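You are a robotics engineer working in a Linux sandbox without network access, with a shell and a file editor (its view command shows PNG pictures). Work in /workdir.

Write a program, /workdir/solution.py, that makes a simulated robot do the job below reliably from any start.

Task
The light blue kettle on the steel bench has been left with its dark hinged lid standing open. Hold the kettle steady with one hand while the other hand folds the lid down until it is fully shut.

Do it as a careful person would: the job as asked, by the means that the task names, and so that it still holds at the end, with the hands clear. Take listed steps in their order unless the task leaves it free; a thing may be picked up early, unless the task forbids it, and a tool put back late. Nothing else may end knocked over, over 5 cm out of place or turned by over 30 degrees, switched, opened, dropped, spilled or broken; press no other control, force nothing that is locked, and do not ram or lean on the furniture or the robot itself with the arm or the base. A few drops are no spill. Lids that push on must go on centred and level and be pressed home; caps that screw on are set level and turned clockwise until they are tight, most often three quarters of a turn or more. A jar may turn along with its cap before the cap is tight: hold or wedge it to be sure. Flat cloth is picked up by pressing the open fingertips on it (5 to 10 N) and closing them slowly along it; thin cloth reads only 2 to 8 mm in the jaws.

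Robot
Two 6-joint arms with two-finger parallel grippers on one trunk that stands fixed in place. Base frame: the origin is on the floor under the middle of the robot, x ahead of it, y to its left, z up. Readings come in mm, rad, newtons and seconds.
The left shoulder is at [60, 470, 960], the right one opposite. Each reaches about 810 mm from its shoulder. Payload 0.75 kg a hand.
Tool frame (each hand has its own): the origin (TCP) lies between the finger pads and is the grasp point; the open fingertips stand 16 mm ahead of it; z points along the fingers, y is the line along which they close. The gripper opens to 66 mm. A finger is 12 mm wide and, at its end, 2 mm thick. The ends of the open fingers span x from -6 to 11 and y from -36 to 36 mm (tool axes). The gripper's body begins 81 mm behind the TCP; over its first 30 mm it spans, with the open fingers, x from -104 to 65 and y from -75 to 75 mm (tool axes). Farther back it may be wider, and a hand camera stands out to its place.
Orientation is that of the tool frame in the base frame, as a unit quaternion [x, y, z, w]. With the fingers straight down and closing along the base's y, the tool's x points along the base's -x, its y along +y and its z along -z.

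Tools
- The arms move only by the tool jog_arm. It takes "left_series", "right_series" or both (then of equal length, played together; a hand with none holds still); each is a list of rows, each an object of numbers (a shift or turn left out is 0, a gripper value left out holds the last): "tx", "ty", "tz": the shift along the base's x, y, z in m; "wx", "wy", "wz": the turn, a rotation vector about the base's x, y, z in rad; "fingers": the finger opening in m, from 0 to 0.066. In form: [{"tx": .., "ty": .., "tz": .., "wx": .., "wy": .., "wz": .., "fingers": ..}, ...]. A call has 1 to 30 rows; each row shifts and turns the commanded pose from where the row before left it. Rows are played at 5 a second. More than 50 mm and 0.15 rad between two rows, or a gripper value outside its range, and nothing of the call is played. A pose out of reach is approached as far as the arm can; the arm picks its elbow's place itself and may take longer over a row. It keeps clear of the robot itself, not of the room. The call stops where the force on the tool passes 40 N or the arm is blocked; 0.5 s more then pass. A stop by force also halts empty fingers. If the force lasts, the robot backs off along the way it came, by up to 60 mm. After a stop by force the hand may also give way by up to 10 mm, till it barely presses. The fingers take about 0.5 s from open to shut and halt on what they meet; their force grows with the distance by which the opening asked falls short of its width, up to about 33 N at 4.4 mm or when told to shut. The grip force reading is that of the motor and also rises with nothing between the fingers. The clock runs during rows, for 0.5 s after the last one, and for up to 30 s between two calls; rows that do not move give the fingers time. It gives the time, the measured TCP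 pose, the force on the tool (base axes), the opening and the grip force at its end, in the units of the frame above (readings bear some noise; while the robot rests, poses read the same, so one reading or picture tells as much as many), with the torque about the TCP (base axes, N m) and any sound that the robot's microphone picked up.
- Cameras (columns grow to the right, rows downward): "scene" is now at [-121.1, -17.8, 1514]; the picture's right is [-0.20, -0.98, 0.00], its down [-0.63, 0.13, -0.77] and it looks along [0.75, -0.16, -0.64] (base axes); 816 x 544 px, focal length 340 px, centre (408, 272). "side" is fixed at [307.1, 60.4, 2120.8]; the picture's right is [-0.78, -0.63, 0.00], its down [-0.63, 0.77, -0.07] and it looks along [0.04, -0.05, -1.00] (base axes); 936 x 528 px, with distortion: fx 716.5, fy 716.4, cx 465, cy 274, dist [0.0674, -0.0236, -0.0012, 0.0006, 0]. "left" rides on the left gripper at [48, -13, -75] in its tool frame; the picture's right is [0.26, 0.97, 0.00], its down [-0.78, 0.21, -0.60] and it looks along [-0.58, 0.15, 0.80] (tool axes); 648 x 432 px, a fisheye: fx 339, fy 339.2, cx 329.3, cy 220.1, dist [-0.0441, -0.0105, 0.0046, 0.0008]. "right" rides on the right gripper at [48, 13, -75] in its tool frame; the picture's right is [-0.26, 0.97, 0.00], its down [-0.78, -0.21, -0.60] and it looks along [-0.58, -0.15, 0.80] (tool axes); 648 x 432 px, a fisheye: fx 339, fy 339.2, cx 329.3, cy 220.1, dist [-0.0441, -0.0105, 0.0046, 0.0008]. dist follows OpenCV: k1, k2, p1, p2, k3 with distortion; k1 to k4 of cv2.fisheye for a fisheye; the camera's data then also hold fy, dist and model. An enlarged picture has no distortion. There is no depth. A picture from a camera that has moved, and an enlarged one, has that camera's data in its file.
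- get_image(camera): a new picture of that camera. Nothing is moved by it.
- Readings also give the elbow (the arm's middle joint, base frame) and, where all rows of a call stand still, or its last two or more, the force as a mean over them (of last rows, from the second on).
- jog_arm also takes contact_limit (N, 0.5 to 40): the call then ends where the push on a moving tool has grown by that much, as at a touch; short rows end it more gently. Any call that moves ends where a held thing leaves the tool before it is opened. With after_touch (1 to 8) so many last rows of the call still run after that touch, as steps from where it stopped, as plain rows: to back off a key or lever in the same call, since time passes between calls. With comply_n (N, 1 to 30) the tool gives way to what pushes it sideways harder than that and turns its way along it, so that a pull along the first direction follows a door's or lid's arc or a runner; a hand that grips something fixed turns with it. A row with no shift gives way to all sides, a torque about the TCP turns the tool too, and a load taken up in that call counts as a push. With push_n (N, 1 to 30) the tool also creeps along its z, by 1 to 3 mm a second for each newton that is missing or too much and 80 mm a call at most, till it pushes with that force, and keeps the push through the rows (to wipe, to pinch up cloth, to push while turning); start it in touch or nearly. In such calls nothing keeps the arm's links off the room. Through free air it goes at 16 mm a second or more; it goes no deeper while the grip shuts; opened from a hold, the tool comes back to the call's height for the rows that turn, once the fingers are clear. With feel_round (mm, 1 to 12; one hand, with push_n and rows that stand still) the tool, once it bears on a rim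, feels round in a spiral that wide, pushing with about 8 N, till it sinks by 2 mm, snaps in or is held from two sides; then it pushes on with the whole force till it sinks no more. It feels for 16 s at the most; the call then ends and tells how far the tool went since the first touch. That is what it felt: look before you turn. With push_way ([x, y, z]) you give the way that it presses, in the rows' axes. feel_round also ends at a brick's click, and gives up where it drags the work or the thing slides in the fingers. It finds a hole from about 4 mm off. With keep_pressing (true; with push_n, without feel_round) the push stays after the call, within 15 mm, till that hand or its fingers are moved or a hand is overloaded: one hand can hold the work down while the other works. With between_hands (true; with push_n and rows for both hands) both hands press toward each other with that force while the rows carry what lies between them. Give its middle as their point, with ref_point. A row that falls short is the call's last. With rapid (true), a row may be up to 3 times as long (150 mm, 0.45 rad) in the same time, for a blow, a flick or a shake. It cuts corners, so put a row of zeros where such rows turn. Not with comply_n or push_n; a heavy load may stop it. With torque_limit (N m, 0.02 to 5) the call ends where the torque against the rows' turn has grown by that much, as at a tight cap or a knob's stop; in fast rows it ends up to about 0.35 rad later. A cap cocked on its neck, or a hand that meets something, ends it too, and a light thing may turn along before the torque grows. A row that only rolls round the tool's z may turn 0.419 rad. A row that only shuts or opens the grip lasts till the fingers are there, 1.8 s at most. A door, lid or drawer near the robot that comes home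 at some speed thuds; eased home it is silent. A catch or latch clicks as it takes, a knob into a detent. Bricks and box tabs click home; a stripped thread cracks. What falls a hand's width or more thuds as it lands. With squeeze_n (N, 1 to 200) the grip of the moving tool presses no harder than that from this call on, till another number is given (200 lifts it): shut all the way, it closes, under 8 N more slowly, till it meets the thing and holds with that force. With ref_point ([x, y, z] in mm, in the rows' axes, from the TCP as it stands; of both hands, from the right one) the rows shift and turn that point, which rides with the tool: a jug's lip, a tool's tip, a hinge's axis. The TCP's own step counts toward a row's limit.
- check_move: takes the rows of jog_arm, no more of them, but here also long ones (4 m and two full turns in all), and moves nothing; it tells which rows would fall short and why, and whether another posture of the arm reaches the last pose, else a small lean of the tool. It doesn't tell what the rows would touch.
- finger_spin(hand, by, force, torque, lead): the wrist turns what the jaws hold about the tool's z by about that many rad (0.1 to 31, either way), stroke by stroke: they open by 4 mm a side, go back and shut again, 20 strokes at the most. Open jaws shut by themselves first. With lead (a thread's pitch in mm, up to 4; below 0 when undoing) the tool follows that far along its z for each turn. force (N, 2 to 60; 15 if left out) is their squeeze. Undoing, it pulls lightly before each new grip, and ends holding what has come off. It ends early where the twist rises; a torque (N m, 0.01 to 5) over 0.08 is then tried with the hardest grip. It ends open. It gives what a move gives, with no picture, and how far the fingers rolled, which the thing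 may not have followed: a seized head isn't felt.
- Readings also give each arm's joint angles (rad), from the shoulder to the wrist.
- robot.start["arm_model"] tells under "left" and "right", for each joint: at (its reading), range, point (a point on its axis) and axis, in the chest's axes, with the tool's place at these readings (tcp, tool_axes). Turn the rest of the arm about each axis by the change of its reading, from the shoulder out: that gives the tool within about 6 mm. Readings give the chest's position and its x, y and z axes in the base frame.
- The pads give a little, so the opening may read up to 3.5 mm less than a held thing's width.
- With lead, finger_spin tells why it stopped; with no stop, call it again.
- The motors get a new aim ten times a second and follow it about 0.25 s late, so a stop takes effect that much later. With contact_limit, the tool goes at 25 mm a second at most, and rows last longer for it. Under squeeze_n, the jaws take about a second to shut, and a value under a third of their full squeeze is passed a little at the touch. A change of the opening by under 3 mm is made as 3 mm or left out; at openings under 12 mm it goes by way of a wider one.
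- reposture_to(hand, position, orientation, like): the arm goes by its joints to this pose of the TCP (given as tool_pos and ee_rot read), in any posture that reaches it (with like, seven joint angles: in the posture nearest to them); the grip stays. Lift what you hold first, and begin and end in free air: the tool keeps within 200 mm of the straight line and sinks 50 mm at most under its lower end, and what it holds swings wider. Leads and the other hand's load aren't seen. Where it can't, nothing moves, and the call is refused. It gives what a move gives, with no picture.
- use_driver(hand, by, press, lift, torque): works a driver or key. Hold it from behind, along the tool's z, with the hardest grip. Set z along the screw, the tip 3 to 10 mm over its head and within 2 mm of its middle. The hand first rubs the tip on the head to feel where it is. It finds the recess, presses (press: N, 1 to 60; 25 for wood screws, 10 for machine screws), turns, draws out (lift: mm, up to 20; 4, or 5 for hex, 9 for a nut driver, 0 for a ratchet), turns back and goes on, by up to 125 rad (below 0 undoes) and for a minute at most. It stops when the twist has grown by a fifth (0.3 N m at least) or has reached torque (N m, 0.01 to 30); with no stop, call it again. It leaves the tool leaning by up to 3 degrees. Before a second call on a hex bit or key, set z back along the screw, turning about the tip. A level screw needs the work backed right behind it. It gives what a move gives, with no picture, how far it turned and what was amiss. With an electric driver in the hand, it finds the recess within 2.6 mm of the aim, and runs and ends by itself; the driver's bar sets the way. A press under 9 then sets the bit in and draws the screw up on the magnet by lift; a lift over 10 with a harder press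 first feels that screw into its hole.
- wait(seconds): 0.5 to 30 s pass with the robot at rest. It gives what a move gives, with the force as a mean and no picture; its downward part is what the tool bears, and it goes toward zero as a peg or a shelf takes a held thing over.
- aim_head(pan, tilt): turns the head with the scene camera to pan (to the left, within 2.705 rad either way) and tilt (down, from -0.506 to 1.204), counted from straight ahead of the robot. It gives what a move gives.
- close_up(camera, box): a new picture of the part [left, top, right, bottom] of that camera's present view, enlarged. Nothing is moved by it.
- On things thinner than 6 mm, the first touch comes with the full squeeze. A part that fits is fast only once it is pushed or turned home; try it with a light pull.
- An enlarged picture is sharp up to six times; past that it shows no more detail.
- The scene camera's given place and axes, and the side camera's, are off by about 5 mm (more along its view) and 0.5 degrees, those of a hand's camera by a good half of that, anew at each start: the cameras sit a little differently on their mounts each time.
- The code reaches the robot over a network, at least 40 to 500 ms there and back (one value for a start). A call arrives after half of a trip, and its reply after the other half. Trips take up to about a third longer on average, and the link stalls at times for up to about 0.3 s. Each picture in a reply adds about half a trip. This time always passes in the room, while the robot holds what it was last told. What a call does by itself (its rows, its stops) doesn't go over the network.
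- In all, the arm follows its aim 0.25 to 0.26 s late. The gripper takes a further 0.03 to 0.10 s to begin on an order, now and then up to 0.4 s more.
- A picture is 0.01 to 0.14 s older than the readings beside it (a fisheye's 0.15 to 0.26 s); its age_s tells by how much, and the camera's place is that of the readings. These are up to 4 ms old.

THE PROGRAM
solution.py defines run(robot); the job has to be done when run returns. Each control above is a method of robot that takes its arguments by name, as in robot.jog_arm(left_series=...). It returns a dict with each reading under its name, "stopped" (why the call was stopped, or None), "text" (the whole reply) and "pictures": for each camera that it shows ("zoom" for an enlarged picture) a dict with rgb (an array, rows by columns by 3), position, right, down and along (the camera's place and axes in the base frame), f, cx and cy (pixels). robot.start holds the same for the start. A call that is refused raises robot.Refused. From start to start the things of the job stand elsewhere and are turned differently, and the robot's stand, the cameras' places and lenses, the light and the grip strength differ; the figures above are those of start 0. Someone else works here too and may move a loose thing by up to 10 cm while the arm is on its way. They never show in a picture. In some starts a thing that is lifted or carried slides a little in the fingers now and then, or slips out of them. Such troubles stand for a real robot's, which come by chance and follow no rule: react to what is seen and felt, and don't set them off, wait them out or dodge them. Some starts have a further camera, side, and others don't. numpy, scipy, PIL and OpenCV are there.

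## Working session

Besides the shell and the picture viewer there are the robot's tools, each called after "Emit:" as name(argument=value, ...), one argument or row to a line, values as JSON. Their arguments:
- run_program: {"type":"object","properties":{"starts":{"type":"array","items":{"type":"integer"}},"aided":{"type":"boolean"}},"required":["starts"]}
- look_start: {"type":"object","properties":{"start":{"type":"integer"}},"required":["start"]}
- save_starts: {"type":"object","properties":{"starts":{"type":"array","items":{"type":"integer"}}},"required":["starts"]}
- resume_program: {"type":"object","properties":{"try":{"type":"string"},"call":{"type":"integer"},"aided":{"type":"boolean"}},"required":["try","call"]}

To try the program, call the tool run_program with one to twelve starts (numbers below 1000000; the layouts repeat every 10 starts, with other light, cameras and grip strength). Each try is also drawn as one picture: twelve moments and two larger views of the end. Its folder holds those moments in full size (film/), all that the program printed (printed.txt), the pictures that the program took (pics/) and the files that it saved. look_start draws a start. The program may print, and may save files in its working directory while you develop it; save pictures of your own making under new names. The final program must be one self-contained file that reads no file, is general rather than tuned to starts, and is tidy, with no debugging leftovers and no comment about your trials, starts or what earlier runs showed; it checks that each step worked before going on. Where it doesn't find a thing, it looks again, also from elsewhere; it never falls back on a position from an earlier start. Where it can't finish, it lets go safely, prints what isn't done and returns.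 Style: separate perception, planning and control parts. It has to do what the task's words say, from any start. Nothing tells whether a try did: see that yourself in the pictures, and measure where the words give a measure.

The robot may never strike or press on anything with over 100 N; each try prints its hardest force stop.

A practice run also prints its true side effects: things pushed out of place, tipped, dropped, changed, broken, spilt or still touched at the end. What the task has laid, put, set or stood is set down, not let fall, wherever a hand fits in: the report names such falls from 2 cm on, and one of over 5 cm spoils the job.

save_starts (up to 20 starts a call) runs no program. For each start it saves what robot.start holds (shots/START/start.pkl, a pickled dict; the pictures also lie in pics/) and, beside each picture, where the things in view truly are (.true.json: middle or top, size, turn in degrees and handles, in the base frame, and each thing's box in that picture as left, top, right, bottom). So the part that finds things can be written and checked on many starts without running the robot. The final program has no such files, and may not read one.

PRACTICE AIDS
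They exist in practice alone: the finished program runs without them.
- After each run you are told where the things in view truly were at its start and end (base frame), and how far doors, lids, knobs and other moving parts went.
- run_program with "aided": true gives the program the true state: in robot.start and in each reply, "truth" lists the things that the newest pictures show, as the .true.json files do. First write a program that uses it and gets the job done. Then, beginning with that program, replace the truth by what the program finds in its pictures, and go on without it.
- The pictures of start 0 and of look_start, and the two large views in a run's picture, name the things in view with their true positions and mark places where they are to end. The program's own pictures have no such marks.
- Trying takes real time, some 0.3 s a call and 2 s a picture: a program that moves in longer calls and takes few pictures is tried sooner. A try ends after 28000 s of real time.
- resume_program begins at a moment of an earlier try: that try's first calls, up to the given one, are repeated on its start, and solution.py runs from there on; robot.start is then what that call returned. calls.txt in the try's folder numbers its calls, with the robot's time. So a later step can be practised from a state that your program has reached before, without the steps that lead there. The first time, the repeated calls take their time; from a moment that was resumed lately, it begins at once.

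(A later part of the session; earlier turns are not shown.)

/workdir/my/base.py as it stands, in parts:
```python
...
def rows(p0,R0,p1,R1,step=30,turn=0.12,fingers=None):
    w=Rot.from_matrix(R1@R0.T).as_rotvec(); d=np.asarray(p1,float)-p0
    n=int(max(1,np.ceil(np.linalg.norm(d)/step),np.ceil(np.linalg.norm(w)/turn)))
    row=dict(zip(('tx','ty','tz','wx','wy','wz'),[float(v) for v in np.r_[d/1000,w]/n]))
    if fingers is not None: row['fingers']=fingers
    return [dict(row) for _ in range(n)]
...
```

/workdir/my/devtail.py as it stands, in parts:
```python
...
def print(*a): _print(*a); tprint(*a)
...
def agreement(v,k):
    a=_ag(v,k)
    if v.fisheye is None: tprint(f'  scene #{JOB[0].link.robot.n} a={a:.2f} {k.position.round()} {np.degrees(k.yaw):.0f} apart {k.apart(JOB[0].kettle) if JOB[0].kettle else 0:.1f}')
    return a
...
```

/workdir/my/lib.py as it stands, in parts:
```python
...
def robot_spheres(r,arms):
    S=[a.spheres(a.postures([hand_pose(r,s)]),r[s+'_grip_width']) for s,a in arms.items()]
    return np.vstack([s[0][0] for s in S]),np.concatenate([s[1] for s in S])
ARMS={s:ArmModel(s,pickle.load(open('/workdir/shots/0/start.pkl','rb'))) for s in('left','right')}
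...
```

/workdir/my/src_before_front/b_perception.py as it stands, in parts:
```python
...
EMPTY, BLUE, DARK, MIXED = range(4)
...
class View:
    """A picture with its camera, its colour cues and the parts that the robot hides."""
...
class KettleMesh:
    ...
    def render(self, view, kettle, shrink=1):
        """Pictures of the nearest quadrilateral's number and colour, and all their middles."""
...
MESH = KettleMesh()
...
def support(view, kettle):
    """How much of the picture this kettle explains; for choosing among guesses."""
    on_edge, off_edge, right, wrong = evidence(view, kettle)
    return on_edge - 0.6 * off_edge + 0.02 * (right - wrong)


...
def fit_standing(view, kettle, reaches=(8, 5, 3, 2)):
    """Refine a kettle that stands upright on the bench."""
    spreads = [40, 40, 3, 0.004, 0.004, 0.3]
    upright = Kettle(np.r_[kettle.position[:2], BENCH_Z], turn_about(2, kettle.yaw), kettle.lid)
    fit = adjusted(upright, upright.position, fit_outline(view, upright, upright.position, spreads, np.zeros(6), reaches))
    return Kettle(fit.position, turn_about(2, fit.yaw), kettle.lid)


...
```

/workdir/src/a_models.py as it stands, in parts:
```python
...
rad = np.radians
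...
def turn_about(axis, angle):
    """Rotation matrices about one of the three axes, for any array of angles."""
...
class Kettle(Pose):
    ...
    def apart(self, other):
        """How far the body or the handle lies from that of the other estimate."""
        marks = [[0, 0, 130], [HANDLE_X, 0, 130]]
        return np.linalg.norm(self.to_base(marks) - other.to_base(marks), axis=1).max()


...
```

Emit:
run_program(
  starts=[20,21,22,23,24,25,26,27,28,29],
)

```text
start 20: the program ran to its end; ended at 126 s after 61 calls; force stops 0; side effects: none; picture: runs/013_start20/film.png
truly, at the start (base frame, mm): kettle middle [446.0, 42.0, 998.0], turned 91.0 degrees; kettle lid middle [445.0, 64.0, 1156.0], turned to 82.0 degrees (shut 0.0, open 82.0); soup jug middle [350.0, 569.0, 963.0], turned -150.0 degrees; baking potato middle [381.0, -356.0, 928.0], turned -70.0 degrees; blue soup bowl middle [321.0, 300.0, 931.0], turned -90.0 degrees; small vegetable board middle [380.0, -350.0, 904.0], turned -90.0 degrees; microwave power dial middle [590.0, -453.0, 1094.0], turned to 180.0 degrees (shut 0.0, open 180.0); microwave timer dial middle [590.0, -453.0, 997.0], turned to 0.0 degrees (shut 0.0, open 300.0); soup kettle heat dial middle [538.0, 340.0, 952.0], turned to 210.0 degrees (shut 210.0, open 0.0); induction hob back right knob middle [305.0, 775.0, 965.0], turned to 0.0 degrees (shut 0.0, open 170.0); microwave door middle [618.0, -224.0, 1041.0], turned to 0.0 degrees (shut 0.0, open 100.0); soup kettle lid middle [713.0, 340.0, 1225.0], turned -90.0 degrees
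truly, at the end (base frame, mm): kettle middle [446.0, 42.0, 998.0], turned 91.0 degrees; kettle lid middle [447.0, 14.0, 1099.0], turned to -0.0 degrees (shut 0.0, open 82.0); soup jug middle [350.0, 569.0, 963.0], turned -150.0 degrees; blue soup bowl middle [321.0, 300.0, 931.0], turned -90.0 degrees; baking potato middle [381.0, -356.0, 928.0], turned -70.0 degrees; microwave power dial middle [590.0, -453.0, 1094.0], turned to 180.0 degrees (shut 0.0, open 180.0); small vegetable board middle [380.0, -350.0, 904.0], turned -90.0 degrees; soup kettle heat dial middle [538.0, 340.0, 952.0], turned to 210.0 degrees (shut 210.0, open 0.0); microwave timer dial middle [590.0, -453.0, 997.0], turned to 0.0 degrees (shut 0.0, open 300.0); induction hob back right knob middle [305.0, 775.0, 965.0], turned to 0.0 degrees (shut 0.0, open 170.0); microwave door middle [618.0, -224.0, 1041.0], turned to 0.0 degrees (shut 0.0, open 100.0); soup kettle lid middle [713.0, 340.0, 1225.0], turned -90.0 degrees
truly, parts that move: kettle lid turns from 0 (shut) to 82 (open) degrees: 82 at the start, -0 to 82 on the way, -0 at the end; microwave power dial turns from 0 (shut) to 180 (open) degrees: 180 at the start, 180 to 180 on the way, 180 at the end; microwave timer dial turns from 0 (shut) to 300 (open) degrees: 0 at the start, 0 to 0 on the way, 0 at the end; soup kettle heat dial turns from 210 (shut) to 0 (open) degrees: 210 at the start, 210 to 210 on the way, 210 at the end; induction hob back right knob turns from 0 (shut) to 170 (open) degrees: 0 at the start, 0 to 0 on the way, 0 at the end; microwave door turns from 0 (shut) to 100 (open) degrees: 0 at the start, 0 to 0 on the way, 0 at the end; kettle switch turns from 0 (shut) to 14 (open) degrees: 0 at the start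, 0 to 0 on the way, 0 at the end
  #42 jog_arm ['heard: click'] None
Done: the lid is shut and the hands are clear.

start 21: the program ran to its end; ended at 106 s after 63 calls; force stops 0; side effects: none; picture: runs/013_start21/film.png
truly, at the start (base frame, mm): kettle middle [389.0, -72.0, 998.0], turned -124.0 degrees; kettle lid middle [377.0, -90.0, 1156.0], turned to 82.0 degrees (shut 0.0, open 82.0); soup jug middle [350.0, 569.0, 963.0], turned -150.0 degrees; baking potato middle [381.0, -356.0, 928.0], turned -70.0 degrees; small vegetable board middle [380.0, -350.0, 904.0], turned -90.0 degrees; microwave power dial middle [590.0, -453.0, 1094.0], turned to 180.0 degrees (shut 0.0, open 180.0); microwave timer dial middle [590.0, -453.0, 997.0], turned to 0.0 degrees (shut 0.0, open 300.0); soup kettle heat dial middle [538.0, 340.0, 952.0], turned to 210.0 degrees (shut 210.0, open 0.0); blue soup bowl middle [380.0, 204.0, 931.0], turned -90.0 degrees; induction hob back right knob middle [305.0, 775.0, 965.0], turned to 0.0 degrees (shut 0.0, open 170.0); microwave door middle [618.0, -224.0, 1041.0], turned to 0.0 degrees (shut 0.0, open 100.0); soup kettle lid middle [713.0, 340.0, 1225.0], turned -90.0 degrees
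truly, at the end (base frame, mm): kettle middle [392.0, -71.0, 998.0], turned -123.0 degrees; kettle lid middle [407.0, -48.0, 1099.0], turned to -0.0 degrees (shut 0.0, open 82.0); soup jug middle [350.0, 569.0, 963.0], turned -150.0 degrees; baking potato middle [381.0, -356.0, 928.0], turned -70.0 degrees; small vegetable board middle [380.0, -350.0, 904.0], turned -90.0 degrees; microwave power dial middle [590.0, -453.0, 1094.0], turned to 180.0 degrees (shut 0.0, open 180.0); microwave timer dial middle [590.0, -453.0, 997.0], turned to 0.0 degrees (shut 0.0, open 300.0); soup kettle heat dial middle [538.0, 340.0, 952.0], turned to 210.0 degrees (shut 210.0, open 0.0); blue soup bowl middle [380.0, 204.0, 931.0], turned -90.0 degrees; microwave door middle [618.0, -224.0, 1041.0], turned to 0.0 degrees (shut 0.0, open 100.0); soup kettle lid middle [713.0, 340.0, 1225.0], turned -90.0 degrees
truly, parts that move: kettle lid turns from 0 (shut) to 82 (open) degrees: 82 at the start, -0 to 82 on the way, -0 at the end; microwave power dial turns from 0 (shut) to 180 (open) degrees: 180 at the start, 180 to 180 on the way, 180 at the end; microwave timer dial turns from 0 (shut) to 300 (open) degrees: 0 at the start, 0 to 0 on the way, 0 at the end; soup kettle heat dial turns from 210 (shut) to 0 (open) degrees: 210 at the start, 210 to 210 on the way, 210 at the end; induction hob back right knob turns from 0 (shut) to 170 (open) degrees: 0 at the start, 0 to 0 on the way, 0 at the end; microwave door turns from 0 (shut) to 100 (open) degrees: 0 at the start, 0 to 0 on the way, 0 at the end; kettle switch turns from 0 (shut) to 14 (open) degrees: 0 at the start, 0 to 0 on the way, 0 at the end
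  #43 jog_arm ['heard: click'] None
Done: the lid is shut and the hands are clear.

start 22: the program ran to its end; ended at 142 s after 69 calls; force stops 0; side effects: none; picture: runs/013_start22/film.png
truly, at the start (base frame, mm): kettle middle [466.0, -15.0, 998.0], turned -180.0 degrees; kettle lid middle [444.0, -16.0, 1156.0], turned to 82.0 degrees (shut 0.0, open 82.0); soup jug middle [350.0, 569.0, 963.0], turned -150.0 degrees; baking potato middle [381.0, -356.0, 928.0], turned -70.0 degrees; blue soup bowl middle [318.0, 300.0, 931.0], turned -90.0 degrees; small vegetable board middle [380.0, -350.0, 904.0], turned -90.0 degrees; microwave power dial middle [590.0, -453.0, 1094.0], turned to 180.0 degrees (shut 0.0, open 180.0); microwave timer dial middle [590.0, -453.0, 997.0], turned to 0.0 degrees (shut 0.0, open 300.0); soup kettle heat dial middle [538.0, 340.0, 952.0], turned to 210.0 degrees (shut 210.0, open 0.0); induction hob back right knob middle [305.0, 775.0, 965.0], turned to 0.0 degrees (shut 0.0, open 170.0); microwave door middle [618.0, -224.0, 1041.0], turned to 0.0 degrees (shut 0.0, open 100.0); soup kettle lid middle [713.0, 340.0, 1225.0], turned -90.0 degrees
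truly, at the end (base frame, mm): kettle middle [466.0, -14.0, 998.0], turned 180.0 degrees; kettle lid middle [494.0, -15.0, 1099.0], turned to -0.0 degrees (shut 0.0, open 82.0); soup jug middle [350.0, 569.0, 963.0], turned -150.0 degrees; baking potato middle [381.0, -356.0, 928.0], turned -70.0 degrees; microwave power dial middle [590.0, -453.0, 1094.0], turned to 180.0 degrees (shut 0.0, open 180.0); blue soup bowl middle [318.0, 300.0, 931.0], turned -90.0 degrees; small vegetable board middle [380.0, -350.0, 904.0], turned -90.0 degrees; microwave timer dial middle [590.0, -453.0, 997.0], turned to 0.0 degrees (shut 0.0, open 300.0); soup kettle heat dial middle [538.0, 340.0, 952.0], turned to 210.0 degrees (shut 210.0, open 0.0); induction hob back right knob middle [305.0, 775.0, 965.0], turned to 0.0 degrees (shut 0.0, open 170.0); microwave door middle [618.0, -224.0, 1041.0], turned to 0.0 degrees (shut 0.0, open 100.0); soup kettle lid middle [713.0, 340.0, 1225.0], turned -90.0 degrees
truly, parts that move: kettle lid turns from 0 (shut) to 82 (open) degrees: 82 at the start, -0 to 82 on the way, -0 at the end; microwave power dial turns from 0 (shut) to 180 (open) degrees: 180 at the start, 180 to 180 on the way, 180 at the end; microwave timer dial turns from 0 (shut) to 300 (open) degrees: 0 at the start, 0 to 0 on the way, 0 at the end; soup kettle heat dial turns from 210 (shut) to 0 (open) degrees: 210 at the start, 210 to 210 on the way, 210 at the end; induction hob back right knob turns from 0 (shut) to 170 (open) degrees: 0 at the start, 0 to 0 on the way, 0 at the end; microwave door turns from 0 (shut) to 100 (open) degrees: 0 at the start, 0 to 0 on the way, 0 at the end; kettle switch turns from 0 (shut) to 14 (open) degrees: 0 at the start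, 0 to 0 on the way, 0 at the end; microwave turntable turns from 0 (shut) to 90 (open) degrees: 0 at the start, 0 to 0 on the way, 0 at the end
  #48 jog_arm ['heard: click'] None
Done: the lid is shut and the hands are clear.

start 23: the program ran to its end; ended at 116 s after 60 calls; force stops 0; side effects: none; picture: runs/013_start23/film.png
truly, at the start (base frame, mm): kettle middle [389.0, -25.0, 998.0], turned -130.0 degrees; kettle lid middle [375.0, -42.0, 1156.0], turned to 82.0 degrees (shut 0.0, open 82.0); soup jug middle [350.0, 569.0, 963.0], turned -150.0 degrees; baking potato middle [381.0, -356.0, 928.0], turned -70.0 degrees; small vegetable board middle [380.0, -350.0, 904.0], turned -90.0 degrees; microwave power dial middle [590.0, -453.0, 1094.0], turned to 180.0 degrees (shut 0.0, open 180.0); blue soup bowl middle [448.0, 300.0, 931.0], turned -90.0 degrees; microwave timer dial middle [590.0, -453.0, 997.0], turned to 0.0 degrees (shut 0.0, open 300.0); soup kettle heat dial middle [538.0, 340.0, 952.0], turned to 210.0 degrees (shut 210.0, open 0.0); induction hob back right knob middle [305.0, 775.0, 965.0], turned to 0.0 degrees (shut 0.0, open 170.0); microwave door middle [618.0, -224.0, 1041.0], turned to 0.0 degrees (shut 0.0, open 100.0); soup kettle lid middle [713.0, 340.0, 1225.0], turned -90.0 degrees
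truly, at the end (base frame, mm): kettle middle [389.0, -23.0, 998.0], turned -131.0 degrees; kettle lid middle [408.0, -2.0, 1099.0], turned to -0.0 degrees (shut 0.0, open 82.0); soup jug middle [350.0, 569.0, 963.0], turned -150.0 degrees; baking potato middle [381.0, -356.0, 928.0], turned -70.0 degrees; small vegetable board middle [380.0, -350.0, 904.0], turned -90.0 degrees; microwave power dial middle [590.0, -453.0, 1094.0], turned to 180.0 degrees (shut 0.0, open 180.0); blue soup bowl middle [448.0, 300.0, 931.0], turned -90.0 degrees; microwave timer dial middle [590.0, -453.0, 997.0], turned to 0.0 degrees (shut 0.0, open 300.0); soup kettle heat dial middle [538.0, 340.0, 952.0], turned to 210.0 degrees (shut 210.0, open 0.0); microwave door middle [618.0, -224.0, 1041.0], turned to 0.0 degrees (shut 0.0, open 100.0); soup kettle lid middle [713.0, 340.0, 1225.0], turned -90.0 degrees
truly, parts that move: kettle lid turns from 0 (shut) to 82 (open) degrees: 82 at the start, -0 to 82 on the way, -0 at the end; microwave power dial turns from 0 (shut) to 180 (open) degrees: 180 at the start, 180 to 180 on the way, 180 at the end; microwave timer dial turns from 0 (shut) to 300 (open) degrees: 0 at the start, 0 to 0 on the way, 0 at the end; soup kettle heat dial turns from 210 (shut) to 0 (open) degrees: 210 at the start, 210 to 210 on the way, 210 at the end; induction hob back right knob turns from 0 (shut) to 170 (open) degrees: 0 at the start, 0 to 0 on the way, 0 at the end; microwave door turns from 0 (shut) to 100 (open) degrees: 0 at the start, 0 to 0 on the way, 0 at the end; kettle switch turns from 0 (shut) to 14 (open) degrees: 0 at the start, 0 to 0 on the way, 0 at the end
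  #40 jog_arm ['heard: click'] None
Done: the lid is shut and the hands are clear.

start 24: the program ran to its end; ended at 116 s after 65 calls; force stops 0; side effects: none; picture: runs/013_start24/film.png
truly, at the start (base frame, mm): kettle middle [413.0, -84.0, 998.0], turned -135.0 degrees; kettle lid middle [398.0, -100.0, 1156.0], turned to 82.0 degrees (shut 0.0, open 82.0); soup jug middle [350.0, 569.0, 963.0], turned -150.0 degrees; baking potato middle [381.0, -356.0, 928.0], turned -70.0 degrees; small vegetable board middle [380.0, -350.0, 904.0], turned -90.0 degrees; microwave power dial middle [590.0, -453.0, 1094.0], turned to 180.0 degrees (shut 0.0, open 180.0); blue soup bowl middle [449.0, 300.0, 931.0], turned -90.0 degrees; microwave timer dial middle [590.0, -453.0, 997.0], turned to 0.0 degrees (shut 0.0, open 300.0); soup kettle heat dial middle [538.0, 340.0, 952.0], turned to 210.0 degrees (shut 210.0, open 0.0); induction hob back right knob middle [305.0, 775.0, 965.0], turned to 0.0 degrees (shut 0.0, open 170.0); microwave door middle [618.0, -224.0, 1041.0], turned to 0.0 degrees (shut 0.0, open 100.0); soup kettle lid middle [713.0, 340.0, 1225.0], turned -90.0 degrees
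truly, at the end (base frame, mm): kettle middle [414.0, -83.0, 998.0], turned -135.0 degrees; kettle lid middle [434.0, -63.0, 1099.0], turned to -0.0 degrees (shut 0.0, open 82.0); soup jug middle [350.0, 569.0, 963.0], turned -150.0 degrees; baking potato middle [381.0, -356.0, 928.0], turned -70.0 degrees; small vegetable board middle [380.0, -350.0, 904.0], turned -90.0 degrees; microwave power dial middle [590.0, -453.0, 1094.0], turned to 180.0 degrees (shut 0.0, open 180.0); microwave timer dial middle [590.0, -453.0, 997.0], turned to 0.0 degrees (shut 0.0, open 300.0); blue soup bowl middle [449.0, 300.0, 931.0], turned -90.0 degrees; soup kettle heat dial middle [538.0, 340.0, 952.0], turned to 210.0 degrees (shut 210.0, open 0.0); microwave door middle [618.0, -224.0, 1041.0], turned to 0.0 degrees (shut 0.0, open 100.0); soup kettle lid middle [713.0, 340.0, 1225.0], turned -90.0 degrees
truly, parts that move: kettle lid turns from 0 (shut) to 82 (open) degrees: 82 at the start, -0 to 82 on the way, -0 at the end; microwave power dial turns from 0 (shut) to 180 (open) degrees: 180 at the start, 180 to 180 on the way, 180 at the end; microwave timer dial turns from 0 (shut) to 300 (open) degrees: 0 at the start, 0 to 0 on the way, 0 at the end; soup kettle heat dial turns from 210 (shut) to 0 (open) degrees: 210 at the start, 210 to 210 on the way, 210 at the end; induction hob back right knob turns from 0 (shut) to 170 (open) degrees: 0 at the start, 0 to 0 on the way, 0 at the end; microwave door turns from 0 (shut) to 100 (open) degrees: 0 at the start, 0 to 0 on the way, 0 at the end; kettle switch turns from 0 (shut) to 14 (open) degrees: 0 at the start, 0 to 0 on the way, 0 at the end; microwave turntable turns from 0 (shut) to 90 (open) degrees: 0 at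 the start, 0 to 0 on the way, 0 at the end
  #45 jog_arm ['heard: click'] None
Done: the lid is shut and the hands are clear.

start 25: the program ran to its end; ended at 108 s after 60 calls; force stops 0; side effects: none; picture: runs/013_start25/film.png
truly, at the start (base frame, mm): kettle middle [367.0, -22.0, 998.0], turned -137.0 degrees; kettle lid middle [352.0, -37.0, 1156.0], turned to 82.0 degrees (shut 0.0, open 82.0); soup jug middle [350.0, 469.0, 963.0], turned -150.0 degrees; baking potato middle [381.0, -456.0, 928.0], turned -70.0 degrees; small vegetable board middle [380.0, -450.0, 904.0], turned -90.0 degrees; induction hob back right knob middle [305.0, 675.0, 965.0], turned to 0.0 degrees (shut 0.0, open 170.0); blue soup bowl middle [380.0, 283.0, 931.0], turned -90.0 degrees; microwave power dial middle [590.0, -553.0, 1094.0], turned to 180.0 degrees (shut 0.0, open 180.0); microwave timer dial middle [590.0, -553.0, 997.0], turned to 0.0 degrees (shut 0.0, open 300.0); microwave door middle [618.0, -324.0, 1041.0], turned to 0.0 degrees (shut 0.0, open 100.0); soup kettle heat dial middle [538.0, 240.0, 952.0], turned to 210.0 degrees (shut 210.0, open 0.0); induction hob front right knob middle [305.0, 815.0, 965.0], turned to 0.0 degrees (shut 0.0, open 170.0)
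truly, at the end (base frame, mm): kettle middle [367.0, -19.0, 998.0], turned -138.0 degrees; kettle lid middle [388.0, -1.0, 1099.0], turned to -0.0 degrees (shut 0.0, open 82.0); soup jug middle [350.0, 469.0, 963.0], turned -150.0 degrees; baking potato middle [381.0, -456.0, 928.0], turned -70.0 degrees; small vegetable board middle [380.0, -450.0, 904.0], turned -90.0 degrees; induction hob back right knob middle [305.0, 675.0, 965.0], turned to 0.0 degrees (shut 0.0, open 170.0); microwave power dial middle [590.0, -553.0, 1094.0], turned to 180.0 degrees (shut 0.0, open 180.0); blue soup bowl middle [380.0, 283.0, 931.0], turned -90.0 degrees; microwave timer dial middle [590.0, -553.0, 997.0], turned to 0.0 degrees (shut 0.0, open 300.0); microwave door middle [618.0, -324.0, 1041.0], turned to 0.0 degrees (shut 0.0, open 100.0); soup kettle heat dial middle [538.0, 240.0, 952.0], turned to 210.0 degrees (shut 210.0, open 0.0)
truly, parts that move: kettle lid turns from 0 (shut) to 82 (open) degrees: 82 at the start, -0 to 82 on the way, -0 at the end; induction hob back right knob turns from 0 (shut) to 170 (open) degrees: 0 at the start, 0 to 0 on the way, 0 at the end; microwave power dial turns from 0 (shut) to 180 (open) degrees: 180 at the start, 180 to 180 on the way, 180 at the end; microwave timer dial turns from 0 (shut) to 300 (open) degrees: 0 at the start, 0 to 0 on the way, 0 at the end; microwave door turns from 0 (shut) to 100 (open) degrees: 0 at the start, 0 to 0 on the way, 0 at the end; soup kettle heat dial turns from 210 (shut) to 0 (open) degrees: 210 at the start, 210 to 210 on the way, 210 at the end; induction hob front right knob turns from 0 (shut) to 170 (open) degrees: 0 at the start, 0 to 0 on the way, 0 at the end; kettle switch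 turns from 0 (shut) to 14 (open) degrees: 0 at the start, 0 to 0 on the way, 0 at the end
  #40 jog_arm ['heard: click'] None
Done: the lid is shut and the hands are clear.

start 26: the program ran to its end; ended at 101 s after 65 calls; force stops 0; side effects: none; picture: runs/013_start26/film.png
truly, at the start (base frame, mm): kettle middle [506.0, 8.0, 998.0], turned 148.0 degrees; kettle lid middle [487.0, 19.0, 1156.0], turned to 82.0 degrees (shut 0.0, open 82.0); blue soup bowl middle [430.0, 337.0, 931.0], turned -90.0 degrees; soup jug middle [400.0, 719.0, 963.0], turned -150.0 degrees; soup kettle heat dial middle [588.0, 490.0, 952.0], turned to 210.0 degrees (shut 210.0, open 0.0); baking potato middle [431.0, -206.0, 928.0], turned -70.0 degrees; microwave power dial middle [640.0, -304.0, 1094.0], turned to 180.0 degrees (shut 0.0, open 180.0); small vegetable board middle [430.0, -200.0, 904.0], turned -90.0 degrees; microwave timer dial middle [640.0, -304.0, 997.0], turned to 0.0 degrees (shut 0.0, open 300.0)
truly, at the end (base frame, mm): kettle middle [507.0, 7.0, 998.0], turned 149.0 degrees; kettle lid middle [530.0, -8.0, 1099.0], turned to -0.0 degrees (shut 0.0, open 82.0); blue soup bowl middle [430.0, 337.0, 931.0], turned -90.0 degrees; soup jug middle [400.0, 719.0, 963.0], turned -150.0 degrees; soup kettle heat dial middle [588.0, 490.0, 952.0], turned to 210.0 degrees (shut 210.0, open 0.0); baking potato middle [431.0, -206.0, 928.0], turned -70.0 degrees; microwave power dial middle [640.0, -304.0, 1094.0], turned to 180.0 degrees (shut 0.0, open 180.0); small vegetable board middle [430.0, -200.0, 904.0], turned -90.0 degrees; microwave timer dial middle [640.0, -304.0, 997.0], turned to 0.0 degrees (shut 0.0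, open 300.0)
truly, parts that move: kettle lid turns from 0 (shut) to 82 (open) degrees: 82 at the start, -0 to 82 on the way, -0 at the end; soup kettle heat dial turns from 210 (shut) to 0 (open) degrees: 210 at the start, 210 to 210 on the way, 210 at the end; microwave power dial turns from 0 (shut) to 180 (open) degrees: 180 at the start, 180 to 180 on the way, 180 at the end; microwave timer dial turns from 0 (shut) to 300 (open) degrees: 0 at the start, 0 to 0 on the way, 0 at the end; kettle switch turns from 0 (shut) to 14 (open) degrees: 0 at the start, 0 to 0 on the way, 0 at the end; microwave door turns from 0 (shut) to 100 (open) degrees: 0 at the start, 0 to 0 on the way, 0 at the end; microwave turntable turns from 0 (shut) to 90 (open) degrees: 0 at the start, 0 to 0 on the way, 0 at the end
  #43 jog_arm ['heard: click'] None
Done: the lid is shut and the hands are clear.

start 27: the program ran to its end; ended at 111 s after 62 calls; force stops 0; side effects: none; picture: runs/013_start27/film.png
truly, at the start (base frame, mm): kettle middle [506.0, -54.0, 998.0], turned 34.0 degrees; kettle lid middle [524.0, -42.0, 1156.0], turned to 82.0 degrees (shut 0.0, open 82.0); soup jug middle [400.0, 569.0, 963.0], turned -150.0 degrees; baking potato middle [431.0, -356.0, 928.0], turned -70.0 degrees; small vegetable board middle [430.0, -350.0, 904.0], turned -90.0 degrees; microwave power dial middle [640.0, -453.0, 1094.0], turned to 180.0 degrees (shut 0.0, open 180.0); induction hob back right knob middle [355.0, 775.0, 965.0], turned to 0.0 degrees (shut 0.0, open 170.0); soup kettle heat dial middle [588.0, 340.0, 952.0], turned to 210.0 degrees (shut 210.0, open 0.0); microwave timer dial middle [640.0, -453.0, 997.0], turned to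 0.0 degrees (shut 0.0, open 300.0); blue soup bowl middle [430.0, 174.0, 931.0], turned -90.0 degrees
truly, at the end (base frame, mm): kettle middle [506.0, -55.0, 998.0], turned 34.0 degrees; kettle lid middle [482.0, -70.0, 1099.0], turned to -0.0 degrees (shut 0.0, open 82.0); soup jug middle [400.0, 569.0, 963.0], turned -150.0 degrees; baking potato middle [431.0, -356.0, 928.0], turned -70.0 degrees; small vegetable board middle [430.0, -350.0, 904.0], turned -90.0 degrees; microwave power dial middle [640.0, -453.0, 1094.0], turned to 180.0 degrees (shut 0.0, open 180.0); induction hob back right knob middle [355.0, 775.0, 965.0], turned to 0.0 degrees (shut 0.0, open 170.0); soup kettle heat dial middle [588.0, 340.0, 952.0], turned to 210.0 degrees (shut 210.0, open 0.0); microwave timer dial middle [640.0, -453.0, 997.0], turned to 0.0 degrees (shut 0.0, open 300.0); blue soup bowl middle [430.0, 174.0, 931.0], turned -90.0 degrees
truly, parts that move: kettle lid turns from 0 (shut) to 82 (open) degrees: 82 at the start, -0 to 82 on the way, -0 at the end; microwave power dial turns from 0 (shut) to 180 (open) degrees: 180 at the start, 180 to 180 on the way, 180 at the end; induction hob back right knob turns from 0 (shut) to 170 (open) degrees: 0 at the start, 0 to 0 on the way, 0 at the end; soup kettle heat dial turns from 210 (shut) to 0 (open) degrees: 210 at the start, 210 to 210 on the way, 210 at the end; microwave timer dial turns from 0 (shut) to 300 (open) degrees: 0 at the start, 0 to 0 on the way, 0 at the end; kettle switch turns from 0 (shut) to 14 (open) degrees: 0 at the start, 0 to 0 on the way, 0 at the end; microwave door turns from 0 (shut) to 100 (open) degrees: 0 at the start, 0 to 0 on the way, 0 at the end; microwave turntable turns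 from 0 (shut) to 90 (open) degrees: 0 at the start, 0 to 0 on the way, 0 at the end
  #42 jog_arm ['heard: click'] None
Done: the lid is shut and the hands are clear.

start 28: the program ran to its end; ended at 104 s after 69 calls; force stops 0; side effects: none; picture: runs/013_start28/film.png
truly, at the start (base frame, mm): kettle middle [460.0, -61.0, 998.0], turned 164.0 degrees; kettle lid middle [439.0, -56.0, 1156.0], turned to 82.0 degrees (shut 0.0, open 82.0); soup jug middle [350.0, 569.0, 963.0], turned -150.0 degrees; baking potato middle [381.0, -356.0, 928.0], turned -70.0 degrees; small vegetable board middle [380.0, -350.0, 904.0], turned -90.0 degrees; microwave power dial middle [590.0, -453.0, 1094.0], turned to 180.0 degrees (shut 0.0, open 180.0); blue soup bowl middle [380.0, 261.0, 931.0], turned -90.0 degrees; microwave timer dial middle [590.0, -453.0, 997.0], turned to 0.0 degrees (shut 0.0, open 300.0); soup kettle heat dial middle [538.0, 340.0, 952.0], turned to 210.0 degrees (shut 210.0, open 0.0); induction hob back right knob middle [305.0, 775.0, 965.0], turned to 0.0 degrees (shut 0.0, open 170.0); microwave door middle [618.0, -224.0, 1041.0], turned to 0.0 degrees (shut 0.0, open 100.0); soup kettle lid middle [713.0, 340.0, 1225.0], turned -90.0 degrees
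truly, at the end (base frame, mm): kettle middle [460.0, -62.0, 998.0], turned 164.0 degrees; kettle lid middle [487.0, -70.0, 1099.0], turned to -0.0 degrees (shut 0.0, open 82.0); soup jug middle [350.0, 569.0, 963.0], turned -150.0 degrees; baking potato middle [381.0, -356.0, 928.0], turned -70.0 degrees; small vegetable board middle [380.0, -350.0, 904.0], turned -90.0 degrees; microwave power dial middle [590.0, -453.0, 1094.0], turned to 180.0 degrees (shut 0.0, open 180.0); blue soup bowl middle [380.0, 261.0, 931.0], turned -90.0 degrees; microwave timer dial middle [590.0, -453.0, 997.0], turned to 0.0 degrees (shut 0.0, open 300.0); soup kettle heat dial middle [538.0, 340.0, 952.0], turned to 210.0 degrees (shut 210.0, open 0.0); induction hob back right knob middle [305.0, 775.0, 965.0], turned to 0.0 degrees (shut 0.0, open 170.0); microwave door middle [618.0, -224.0, 1041.0], turned to 0.0 degrees (shut 0.0, open 100.0); soup kettle lid middle [713.0, 340.0, 1225.0], turned -90.0 degrees
truly, parts that move: kettle lid turns from 0 (shut) to 82 (open) degrees: 82 at the start, -0 to 82 on the way, -0 at the end; microwave power dial turns from 0 (shut) to 180 (open) degrees: 180 at the start, 180 to 180 on the way, 180 at the end; microwave timer dial turns from 0 (shut) to 300 (open) degrees: 0 at the start, 0 to 0 on the way, 0 at the end; soup kettle heat dial turns from 210 (shut) to 0 (open) degrees: 210 at the start, 210 to 210 on the way, 210 at the end; induction hob back right knob turns from 0 (shut) to 170 (open) degrees: 0 at the start, 0 to 0 on the way, 0 at the end; microwave door turns from 0 (shut) to 100 (open) degrees: 0 at the start, 0 to 0 on the way, 0 at the end; kettle switch turns from 0 (shut) to 14 (open) degrees: 0 at the start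, 0 to 0 on the way, 0 at the end; microwave turntable turns from 0 (shut) to 90 (open) degrees: 0 at the start, 0 to 0 on the way, 0 at the end
  #46 jog_arm ['heard: click'] None
Done: the lid is shut and the hands are clear.

start 29: the program ran to its end; ended at 105 s after 66 calls; force stops 0; side effects: none; picture: runs/013_start29/film.png
truly, at the start (base frame, mm): kettle middle [375.0, 2.0, 998.0], turned 169.0 degrees; kettle lid middle [354.0, 6.0, 1156.0], turned to 82.0 degrees (shut 0.0, open 82.0); soup jug middle [350.0, 619.0, 963.0], turned -150.0 degrees; blue soup bowl middle [380.0, 317.0, 931.0], turned -90.0 degrees; baking potato middle [381.0, -306.0, 928.0], turned -70.0 degrees; microwave power dial middle [590.0, -403.0, 1094.0], turned to 180.0 degrees (shut 0.0, open 180.0); small vegetable board middle [380.0, -300.0, 904.0], turned -90.0 degrees; soup kettle heat dial middle [538.0, 390.0, 952.0], turned to 210.0 degrees (shut 210.0, open 0.0); microwave timer dial middle [590.0, -403.0, 997.0], turned to 0.0 degrees (shut 0.0, open 300.0); induction hob back right knob middle [305.0, 825.0, 965.0], turned to 0.0 degrees (shut 0.0, open 170.0); soup kettle lid middle [713.0, 390.0, 1225.0], turned -90.0 degrees; kettle switch middle [371.0, 102.0, 922.0], turned to 0.0 degrees (shut 0.0, open 14.0); soup kettle middle [713.0, 390.0, 1050.0], turned -90.0 degrees; microwave door middle [618.0, -174.0, 1041.0], turned to 0.0 degrees (shut 0.0, open 100.0)
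truly, at the end (base frame, mm): kettle middle [375.0, 2.0, 998.0], turned 169.0 degrees; kettle lid middle [403.0, -4.0, 1099.0], turned to -0.0 degrees (shut 0.0, open 82.0); soup jug middle [350.0, 619.0, 963.0], turned -150.0 degrees; blue soup bowl middle [380.0, 317.0, 931.0], turned -90.0 degrees; baking potato middle [381.0, -306.0, 928.0], turned -70.0 degrees; microwave power dial middle [590.0, -403.0, 1094.0], turned to 180.0 degrees (shut 0.0, open 180.0); soup kettle heat dial middle [538.0, 390.0, 952.0], turned to 210.0 degrees (shut 210.0, open 0.0); small vegetable board middle [380.0, -300.0, 904.0], turned -90.0 degrees; microwave timer dial middle [590.0, -403.0, 997.0], turned to 0.0 degrees (shut 0.0, open 300.0); induction hob back right knob middle [305.0, 825.0, 965.0], turned to 0.0 degrees (shut 0.0, open 170.0); soup kettle lid middle [713.0, 390.0, 1225.0], turned -90.0 degrees; soup kettle middle [713.0, 390.0, 1050.0], turned -90.0 degrees
truly, parts that move: kettle lid turns from 0 (shut) to 82 (open) degrees: 82 at the start, -0 to 82 on the way, -0 at the end; microwave power dial turns from 0 (shut) to 180 (open) degrees: 180 at the start, 180 to 180 on the way, 180 at the end; soup kettle heat dial turns from 210 (shut) to 0 (open) degrees: 210 at the start, 210 to 210 on the way, 210 at the end; microwave timer dial turns from 0 (shut) to 300 (open) degrees: 0 at the start, 0 to 0 on the way, 0 at the end; induction hob back right knob turns from 0 (shut) to 170 (open) degrees: 0 at the start, 0 to 0 on the way, 0 at the end; kettle switch turns from 0 (shut) to 14 (open) degrees: 0 at the start, 0 to 0 on the way, 0 at the end; microwave door turns from 0 (shut) to 100 (open) degrees: 0 at the start, 0 to 0 on the way, 0 at the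 end; microwave turntable turns from 0 (shut) to 90 (open) degrees: 0 at the start, 0 to 0 on the way, 0 at the end
  #44 jog_arm ['heard: click'] None
Done: the lid is shut and the hands are clear.
```

```bash
cd /workdir; for s in 20 21 22 23 24 25 26 27 28 29; do echo -n "$s hand: "; grep handfit runs/013_start$s/trace.txt | sed 's/.*a=//' | tr '\n' ' '; echo -n " scene min: "; grep scene runs/013_start$s/trace.txt | sed 's/.*a=//' | awk '{if(m==""||$1<m)m=$1; if($NF>a)a=$NF} END{printf "%s apart %s", m, a}'; echo -n " lid: "; grep lid_angle runs/013_start$s/trace.txt | awk '{printf "%s ",$3}'; echo -n " maxF "; grep -o "F\[[^]]*\]" runs/013_start$s/trace.txt | tr -d 'F[]' | awk '{f=sqrt($1*$1+$2*$2+$3*$3); if(f>m)m=f} END{printf "%.0f\n", m}'; done
```

```text
20 hand: 0.77 0.80 0.75 0.87 0.90 0.88  scene min: 0.70 apart 2.1 lid: 6 0  maxF 24
21 hand: 0.79 0.77 0.73 0.80 0.79 0.80  scene min: 0.71 apart 5.6 lid: 3 0  maxF 19
22 hand: 0.88 0.91 0.88 0.44 0.35 0.67 0.00  scene min: 0.81 apart 1.9 lid: 0 0  maxF 20
23 hand: 0.85 0.86 0.84 0.76 0.82 0.84  scene min: 0.62 apart 3.1 lid: 0 0  maxF 17
24 hand: 0.86 0.87 0.77 0.69 0.77 0.83  scene min: 0.61 apart 2.8 lid: 0 0  maxF 20
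25 hand: 0.86 0.87 0.81 0.66 0.80 0.88  scene min: 0.82 apart 4.3 lid: 0 0  maxF 18
26 hand: 0.86 0.90 0.81 0.69 0.70 0.70  scene min: 0.84 apart 1.9 lid: 0 0  maxF 26
27 hand: 0.82 0.81 0.76 0.66 0.52 0.35  scene min: 0.83 apart 1.9 lid: 0 0  maxF 28
28 hand: 0.85 0.86 0.81 0.68 0.75 0.65  scene min: 0.80 apart 4.3 lid: 0 0  maxF 21
29 hand: 0.84 0.89 0.84 0.65 0.72 0.74  scene min: 0.62 apart 9.4 lid: 3 0  maxF 21
```

View /workdir/runs/013_start22/film.png

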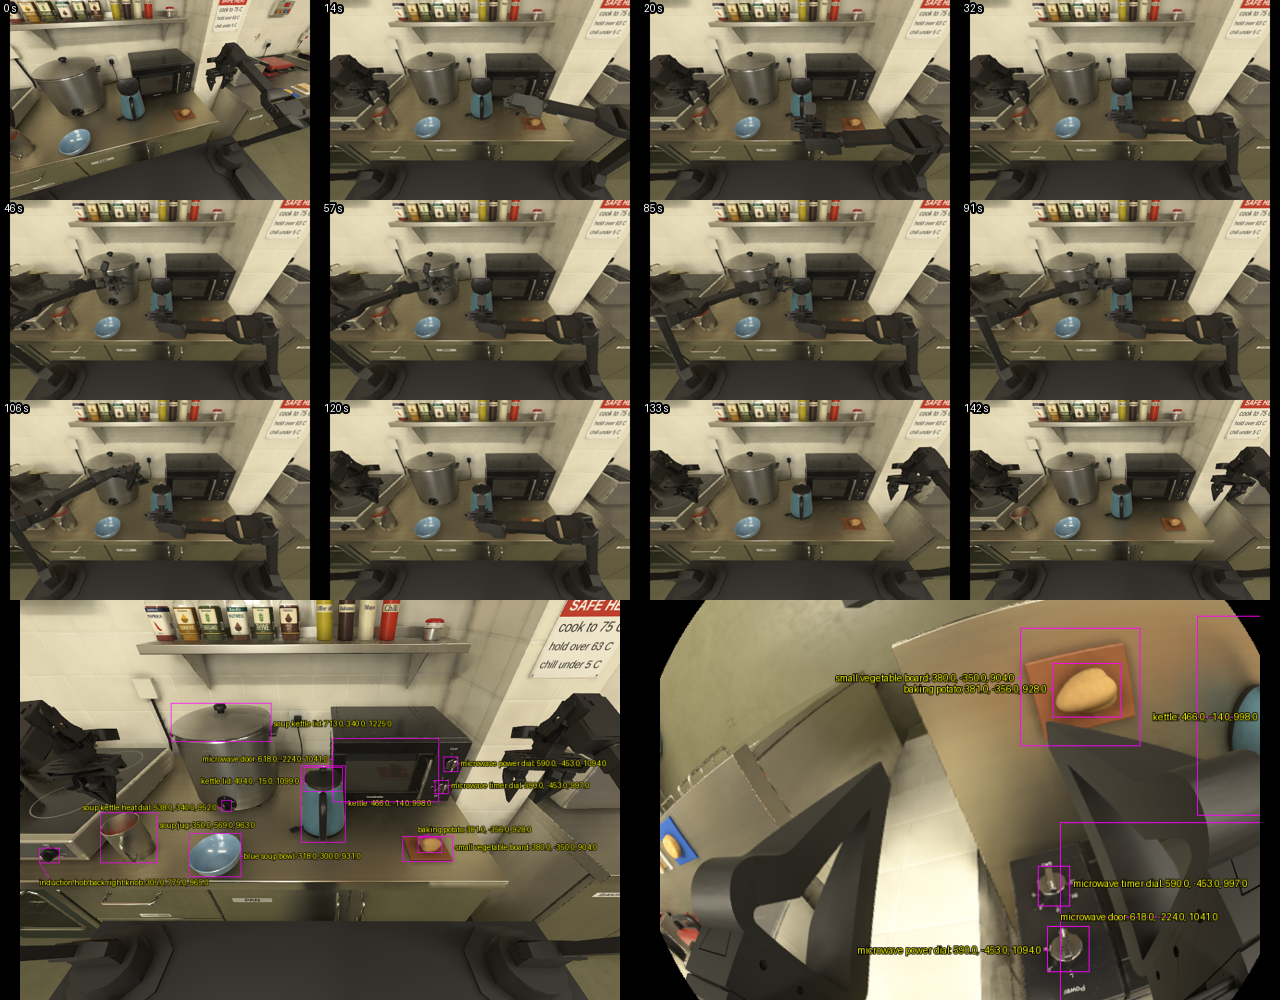

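```bash
cd /workdir; grep -E "kettle \[|handfit" runs/013_start22/trace.txt | cut -c1-150; grep -E "scene|handfit" runs/013_start29/trace.txt | cut -c1-100; cat my/showlog.py
```

```text
  kettle [503. -11. 902.] 180 lid 82 | r along[-0.91  0.   -0.42] at[121.   0. 129.] o58 | fold [98.  0.] [118.   5.] up False w28 s-8 | mw [[602.0, -
  handfit #15 [-7.4 -3.5 -5.2] [-0.9  0.9  1.3] a=0.88
  handfit #18 [-7.4 -3.3 -5.6] [-0.9  1.   1.3] a=0.91
  handfit #21 [-7.2 -3.5 -5.8] [-0.8  0.9  1.4] a=0.88
  handfit #33 [-16.8 -13.1 -10.2] [ 0.8 -3.  -3.4] a=0.44
  handfit #37 [-16.7 -12.9 -10.8] [ 1.1 -2.9 -3.5] a=0.35
  handfit #40 [-15.6 -11.5  -8.7] [ 0.5 -3.2 -3.7] a=0.67
  handfit #42 [-15.4 -10.8  -9. ] [-0.1 -3.4 -3.6] a=0.00
  scene #3 a=0.80 [409.  -0. 911.] 169 apart 0.0
  scene #5 a=0.79 [409.  -0. 911.] 169 apart 0.1
  scene #7 a=0.82 [409.  -0. 911.] 169 apart 0.1
  scene #9 a=0.82 [409.  -0. 911.] 169 apart 0.3
  scene #11 a=0.83 [409.  -0. 911.] 169 apart 0.3
  scene #13 a=0.75 [412.  -1. 908.] 168 apart 3.7
  handfit #15 [  3.1   6.9 -12. ] [ 3.1  1.9 -0.1] a=0.84
  handfit #18 [  2.7   6.6 -13.9] [ 3.1  1.8 -0.2] a=0.89
  handfit #21 [  3.1   7.  -12.5] [ 2.7  1.6 -0.1] a=0.84
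  scene #25 a=0.62 [415.  -2. 905.] 167 apart 9.1
  scene #27 a=0.62 [416.  -2. 905.] 167 apart 9.4
  scene #29 a=0.62 [416.  -2. 905.] 168 apart 9.1
  scene #31 a=0.62 [415.  -2. 905.] 167 apart 9.0
  scene #33 a=0.63 [416.  -2. 905.] 168 apart 9.3
  handfit #34 [  3.5   5.5 -14.3] [-2.9 -3.4  0.3] a=0.65
  handfit #37 [  2.9   5.2 -16.7] [-2.5 -3.6 -0.1] a=0.72
  handfit #39 [  2.4   5.3 -15.6] [-2.1 -3.8  0.5] a=0.74
  scene #60 a=0.69 [412.  -1. 908.] 168 apart 4.4
  scene #65 a=0.81 [410.  -0. 910.] 169 apart 1.0
import sys; sys.path.insert(0,'/workdir/my')
from lib import *
L=pickle.load(open(sys.argv[1]+'/log.pkl','rb'))
want=[int(a) for a in sys.argv[2:]]
ims=[]
for e in L:
    if (want and e['n'] not in want) or (not want and 'error' not in e): continue
    name,pic=next(iter(e['pics'].items()))
    v=View(pic,robot_spheres(e['r'],ARMS))
    if 'error' in e:
        k=Kettle(*e['expected']); tcp=hand_pose(e['r'],name).position
        im=overlay(pic,v,adjusted(k,tcp,e['error'][:6]))
    else: im=pic['rgb'].copy()
    im=cv2.resize(im,(648,432)); cv2.putText(im,str(e['n']),(5,25),0,0.8,(255,255,255),2); ims.append(im)
cols=2 if len(ims)<5 else 3
while len(ims)%cols: ims.append(0*ims[0])
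cv2.imwrite('/workdir/my/z.png',np.vstack([np.hstack(ims[i:i+cols]) for i in range(0,len(ims),cols)])[...,::-1])
```

```bash
cd /workdir; python3 my/showlog.py runs/013_start22 33 37 40 42
```

```text
(no output)
```

View /workdir/my/z.png

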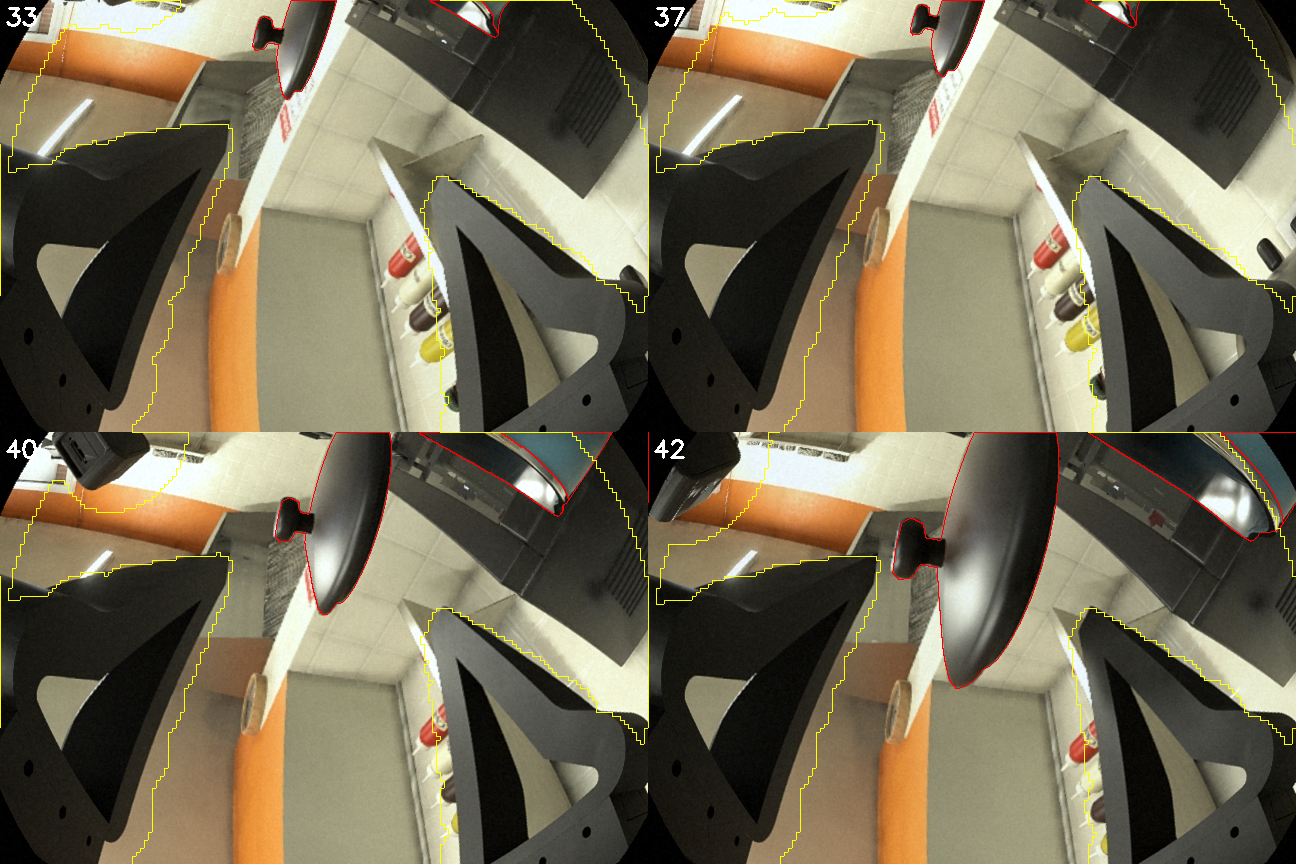

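```bash
cd /workdir; export OMP_NUM_THREADS=1; cat > my/t_moved.py <<'EOF'
import sys; sys.path.insert(0,'/workdir/my')
from lib import *
rng=np.random.default_rng(0); rows=[]
for run in sorted(glob.glob('runs/013_*')):
    L=pickle.load(open(run+'/log.pkl','rb')); H=[e for e in L if 'expected' in e]; k=Kettle(*H[0]['expected'])
    Z=[e for e in L if 'zoom' in e['pics'] and 3<e['n']<H[3]['n']]
    for e in Z[2:6]+Z[-1:]:
        v=View(e['pics']['zoom'],robot_spheres(e['r'],ARMS))
        for d,dy in ((0,0),(18,0),(30,0),(50,10),(100,20),(0,20)):
            a=rng.uniform(0,7); q=Kettle(k.position+d*np.array([np.cos(a),np.sin(a),0]),turn_about(2,k.yaw+rad(dy)*rng.choice([-1,1])))
            body=MESH.render(v,q)[1]==BLUE; vis=(body*v.clear).sum()/body.sum()
            now=fit_standing(v,q); rows.append((d,dy,vis,now.apart(q),agreement(v,now),agreement(v,q),support(v,now)-support(v,q)))
R=np.array(rows); np.save('my/moved.npy',R)
for d,dy in sorted({(r[0],r[1]) for r in rows}):
    r=R[(R[:,0]==d)&(R[:,1]==dy)]; pc=lambda c:np.percentile(r[:,c],[0,10,50,90,100]).round(2).tolist()
    print(d,dy,'vis',pc(2),'\n    apart',pc(3),'a_now',pc(4),'\n    a_old',pc(5),'gain',pc(6))
EOF
python3 my/t_moved.py
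```

```text
0 0 vis [0.1, 0.45, 1.0, 1.0, 1.0] 
    apart [0.1, 0.21, 0.53, 4.05, 9.34] a_now [0.61, 0.71, 0.81, 0.85, 0.89] 
    a_old [0.43, 0.59, 0.8, 0.85, 0.89] gain [-138.54, -22.43, 3.29, 287.14, 459.92]
0 20 vis [0.09, 0.42, 1.0, 1.0, 1.0] 
    apart [1.12, 6.12, 10.74, 22.12, 37.32] a_now [0.22, 0.36, 0.45, 0.65, 0.75] 
    a_old [0.2, 0.35, 0.43, 0.6, 0.66] gain [-126.27, -26.41, 51.2, 162.34, 303.78]
18 0 vis [0.13, 0.48, 1.0, 1.0, 1.0] 
    apart [6.71, 10.1, 17.42, 18.59, 25.27] a_now [0.15, 0.17, 0.63, 0.85, 0.89] 
    a_old [0.03, 0.04, 0.09, 0.14, 0.33] gain [78.1, 162.7, 771.66, 1632.43, 1809.92]
30 0 vis [0.05, 0.47, 1.0, 1.0, 1.0] 
    apart [6.53, 9.8, 15.2, 28.14, 30.17] a_now [0.04, 0.09, 0.15, 0.56, 0.84] 
    a_old [0.01, 0.03, 0.06, 0.1, 0.18] gain [43.22, 85.47, 229.69, 814.03, 1415.08]
50 10 vis [0.02, 0.44, 1.0, 1.0, 1.0] 
    apart [2.82, 5.24, 11.42, 21.88, 42.43] a_now [0.01, 0.04, 0.07, 0.14, 0.48] 
    a_old [0.0, 0.01, 0.04, 0.06, 0.13] gain [-52.15, 10.09, 94.83, 276.01, 1084.43]
100 20 vis [0.12, 0.41, 1.0, 1.0, 1.0] 
    apart [3.31, 7.19, 11.83, 23.68, 29.88] a_now [0.0, 0.01, 0.03, 0.08, 0.12] 
    a_old [0.0, 0.01, 0.02, 0.04, 0.06] gain [-39.47, 2.3, 67.15, 132.04, 240.91]
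```

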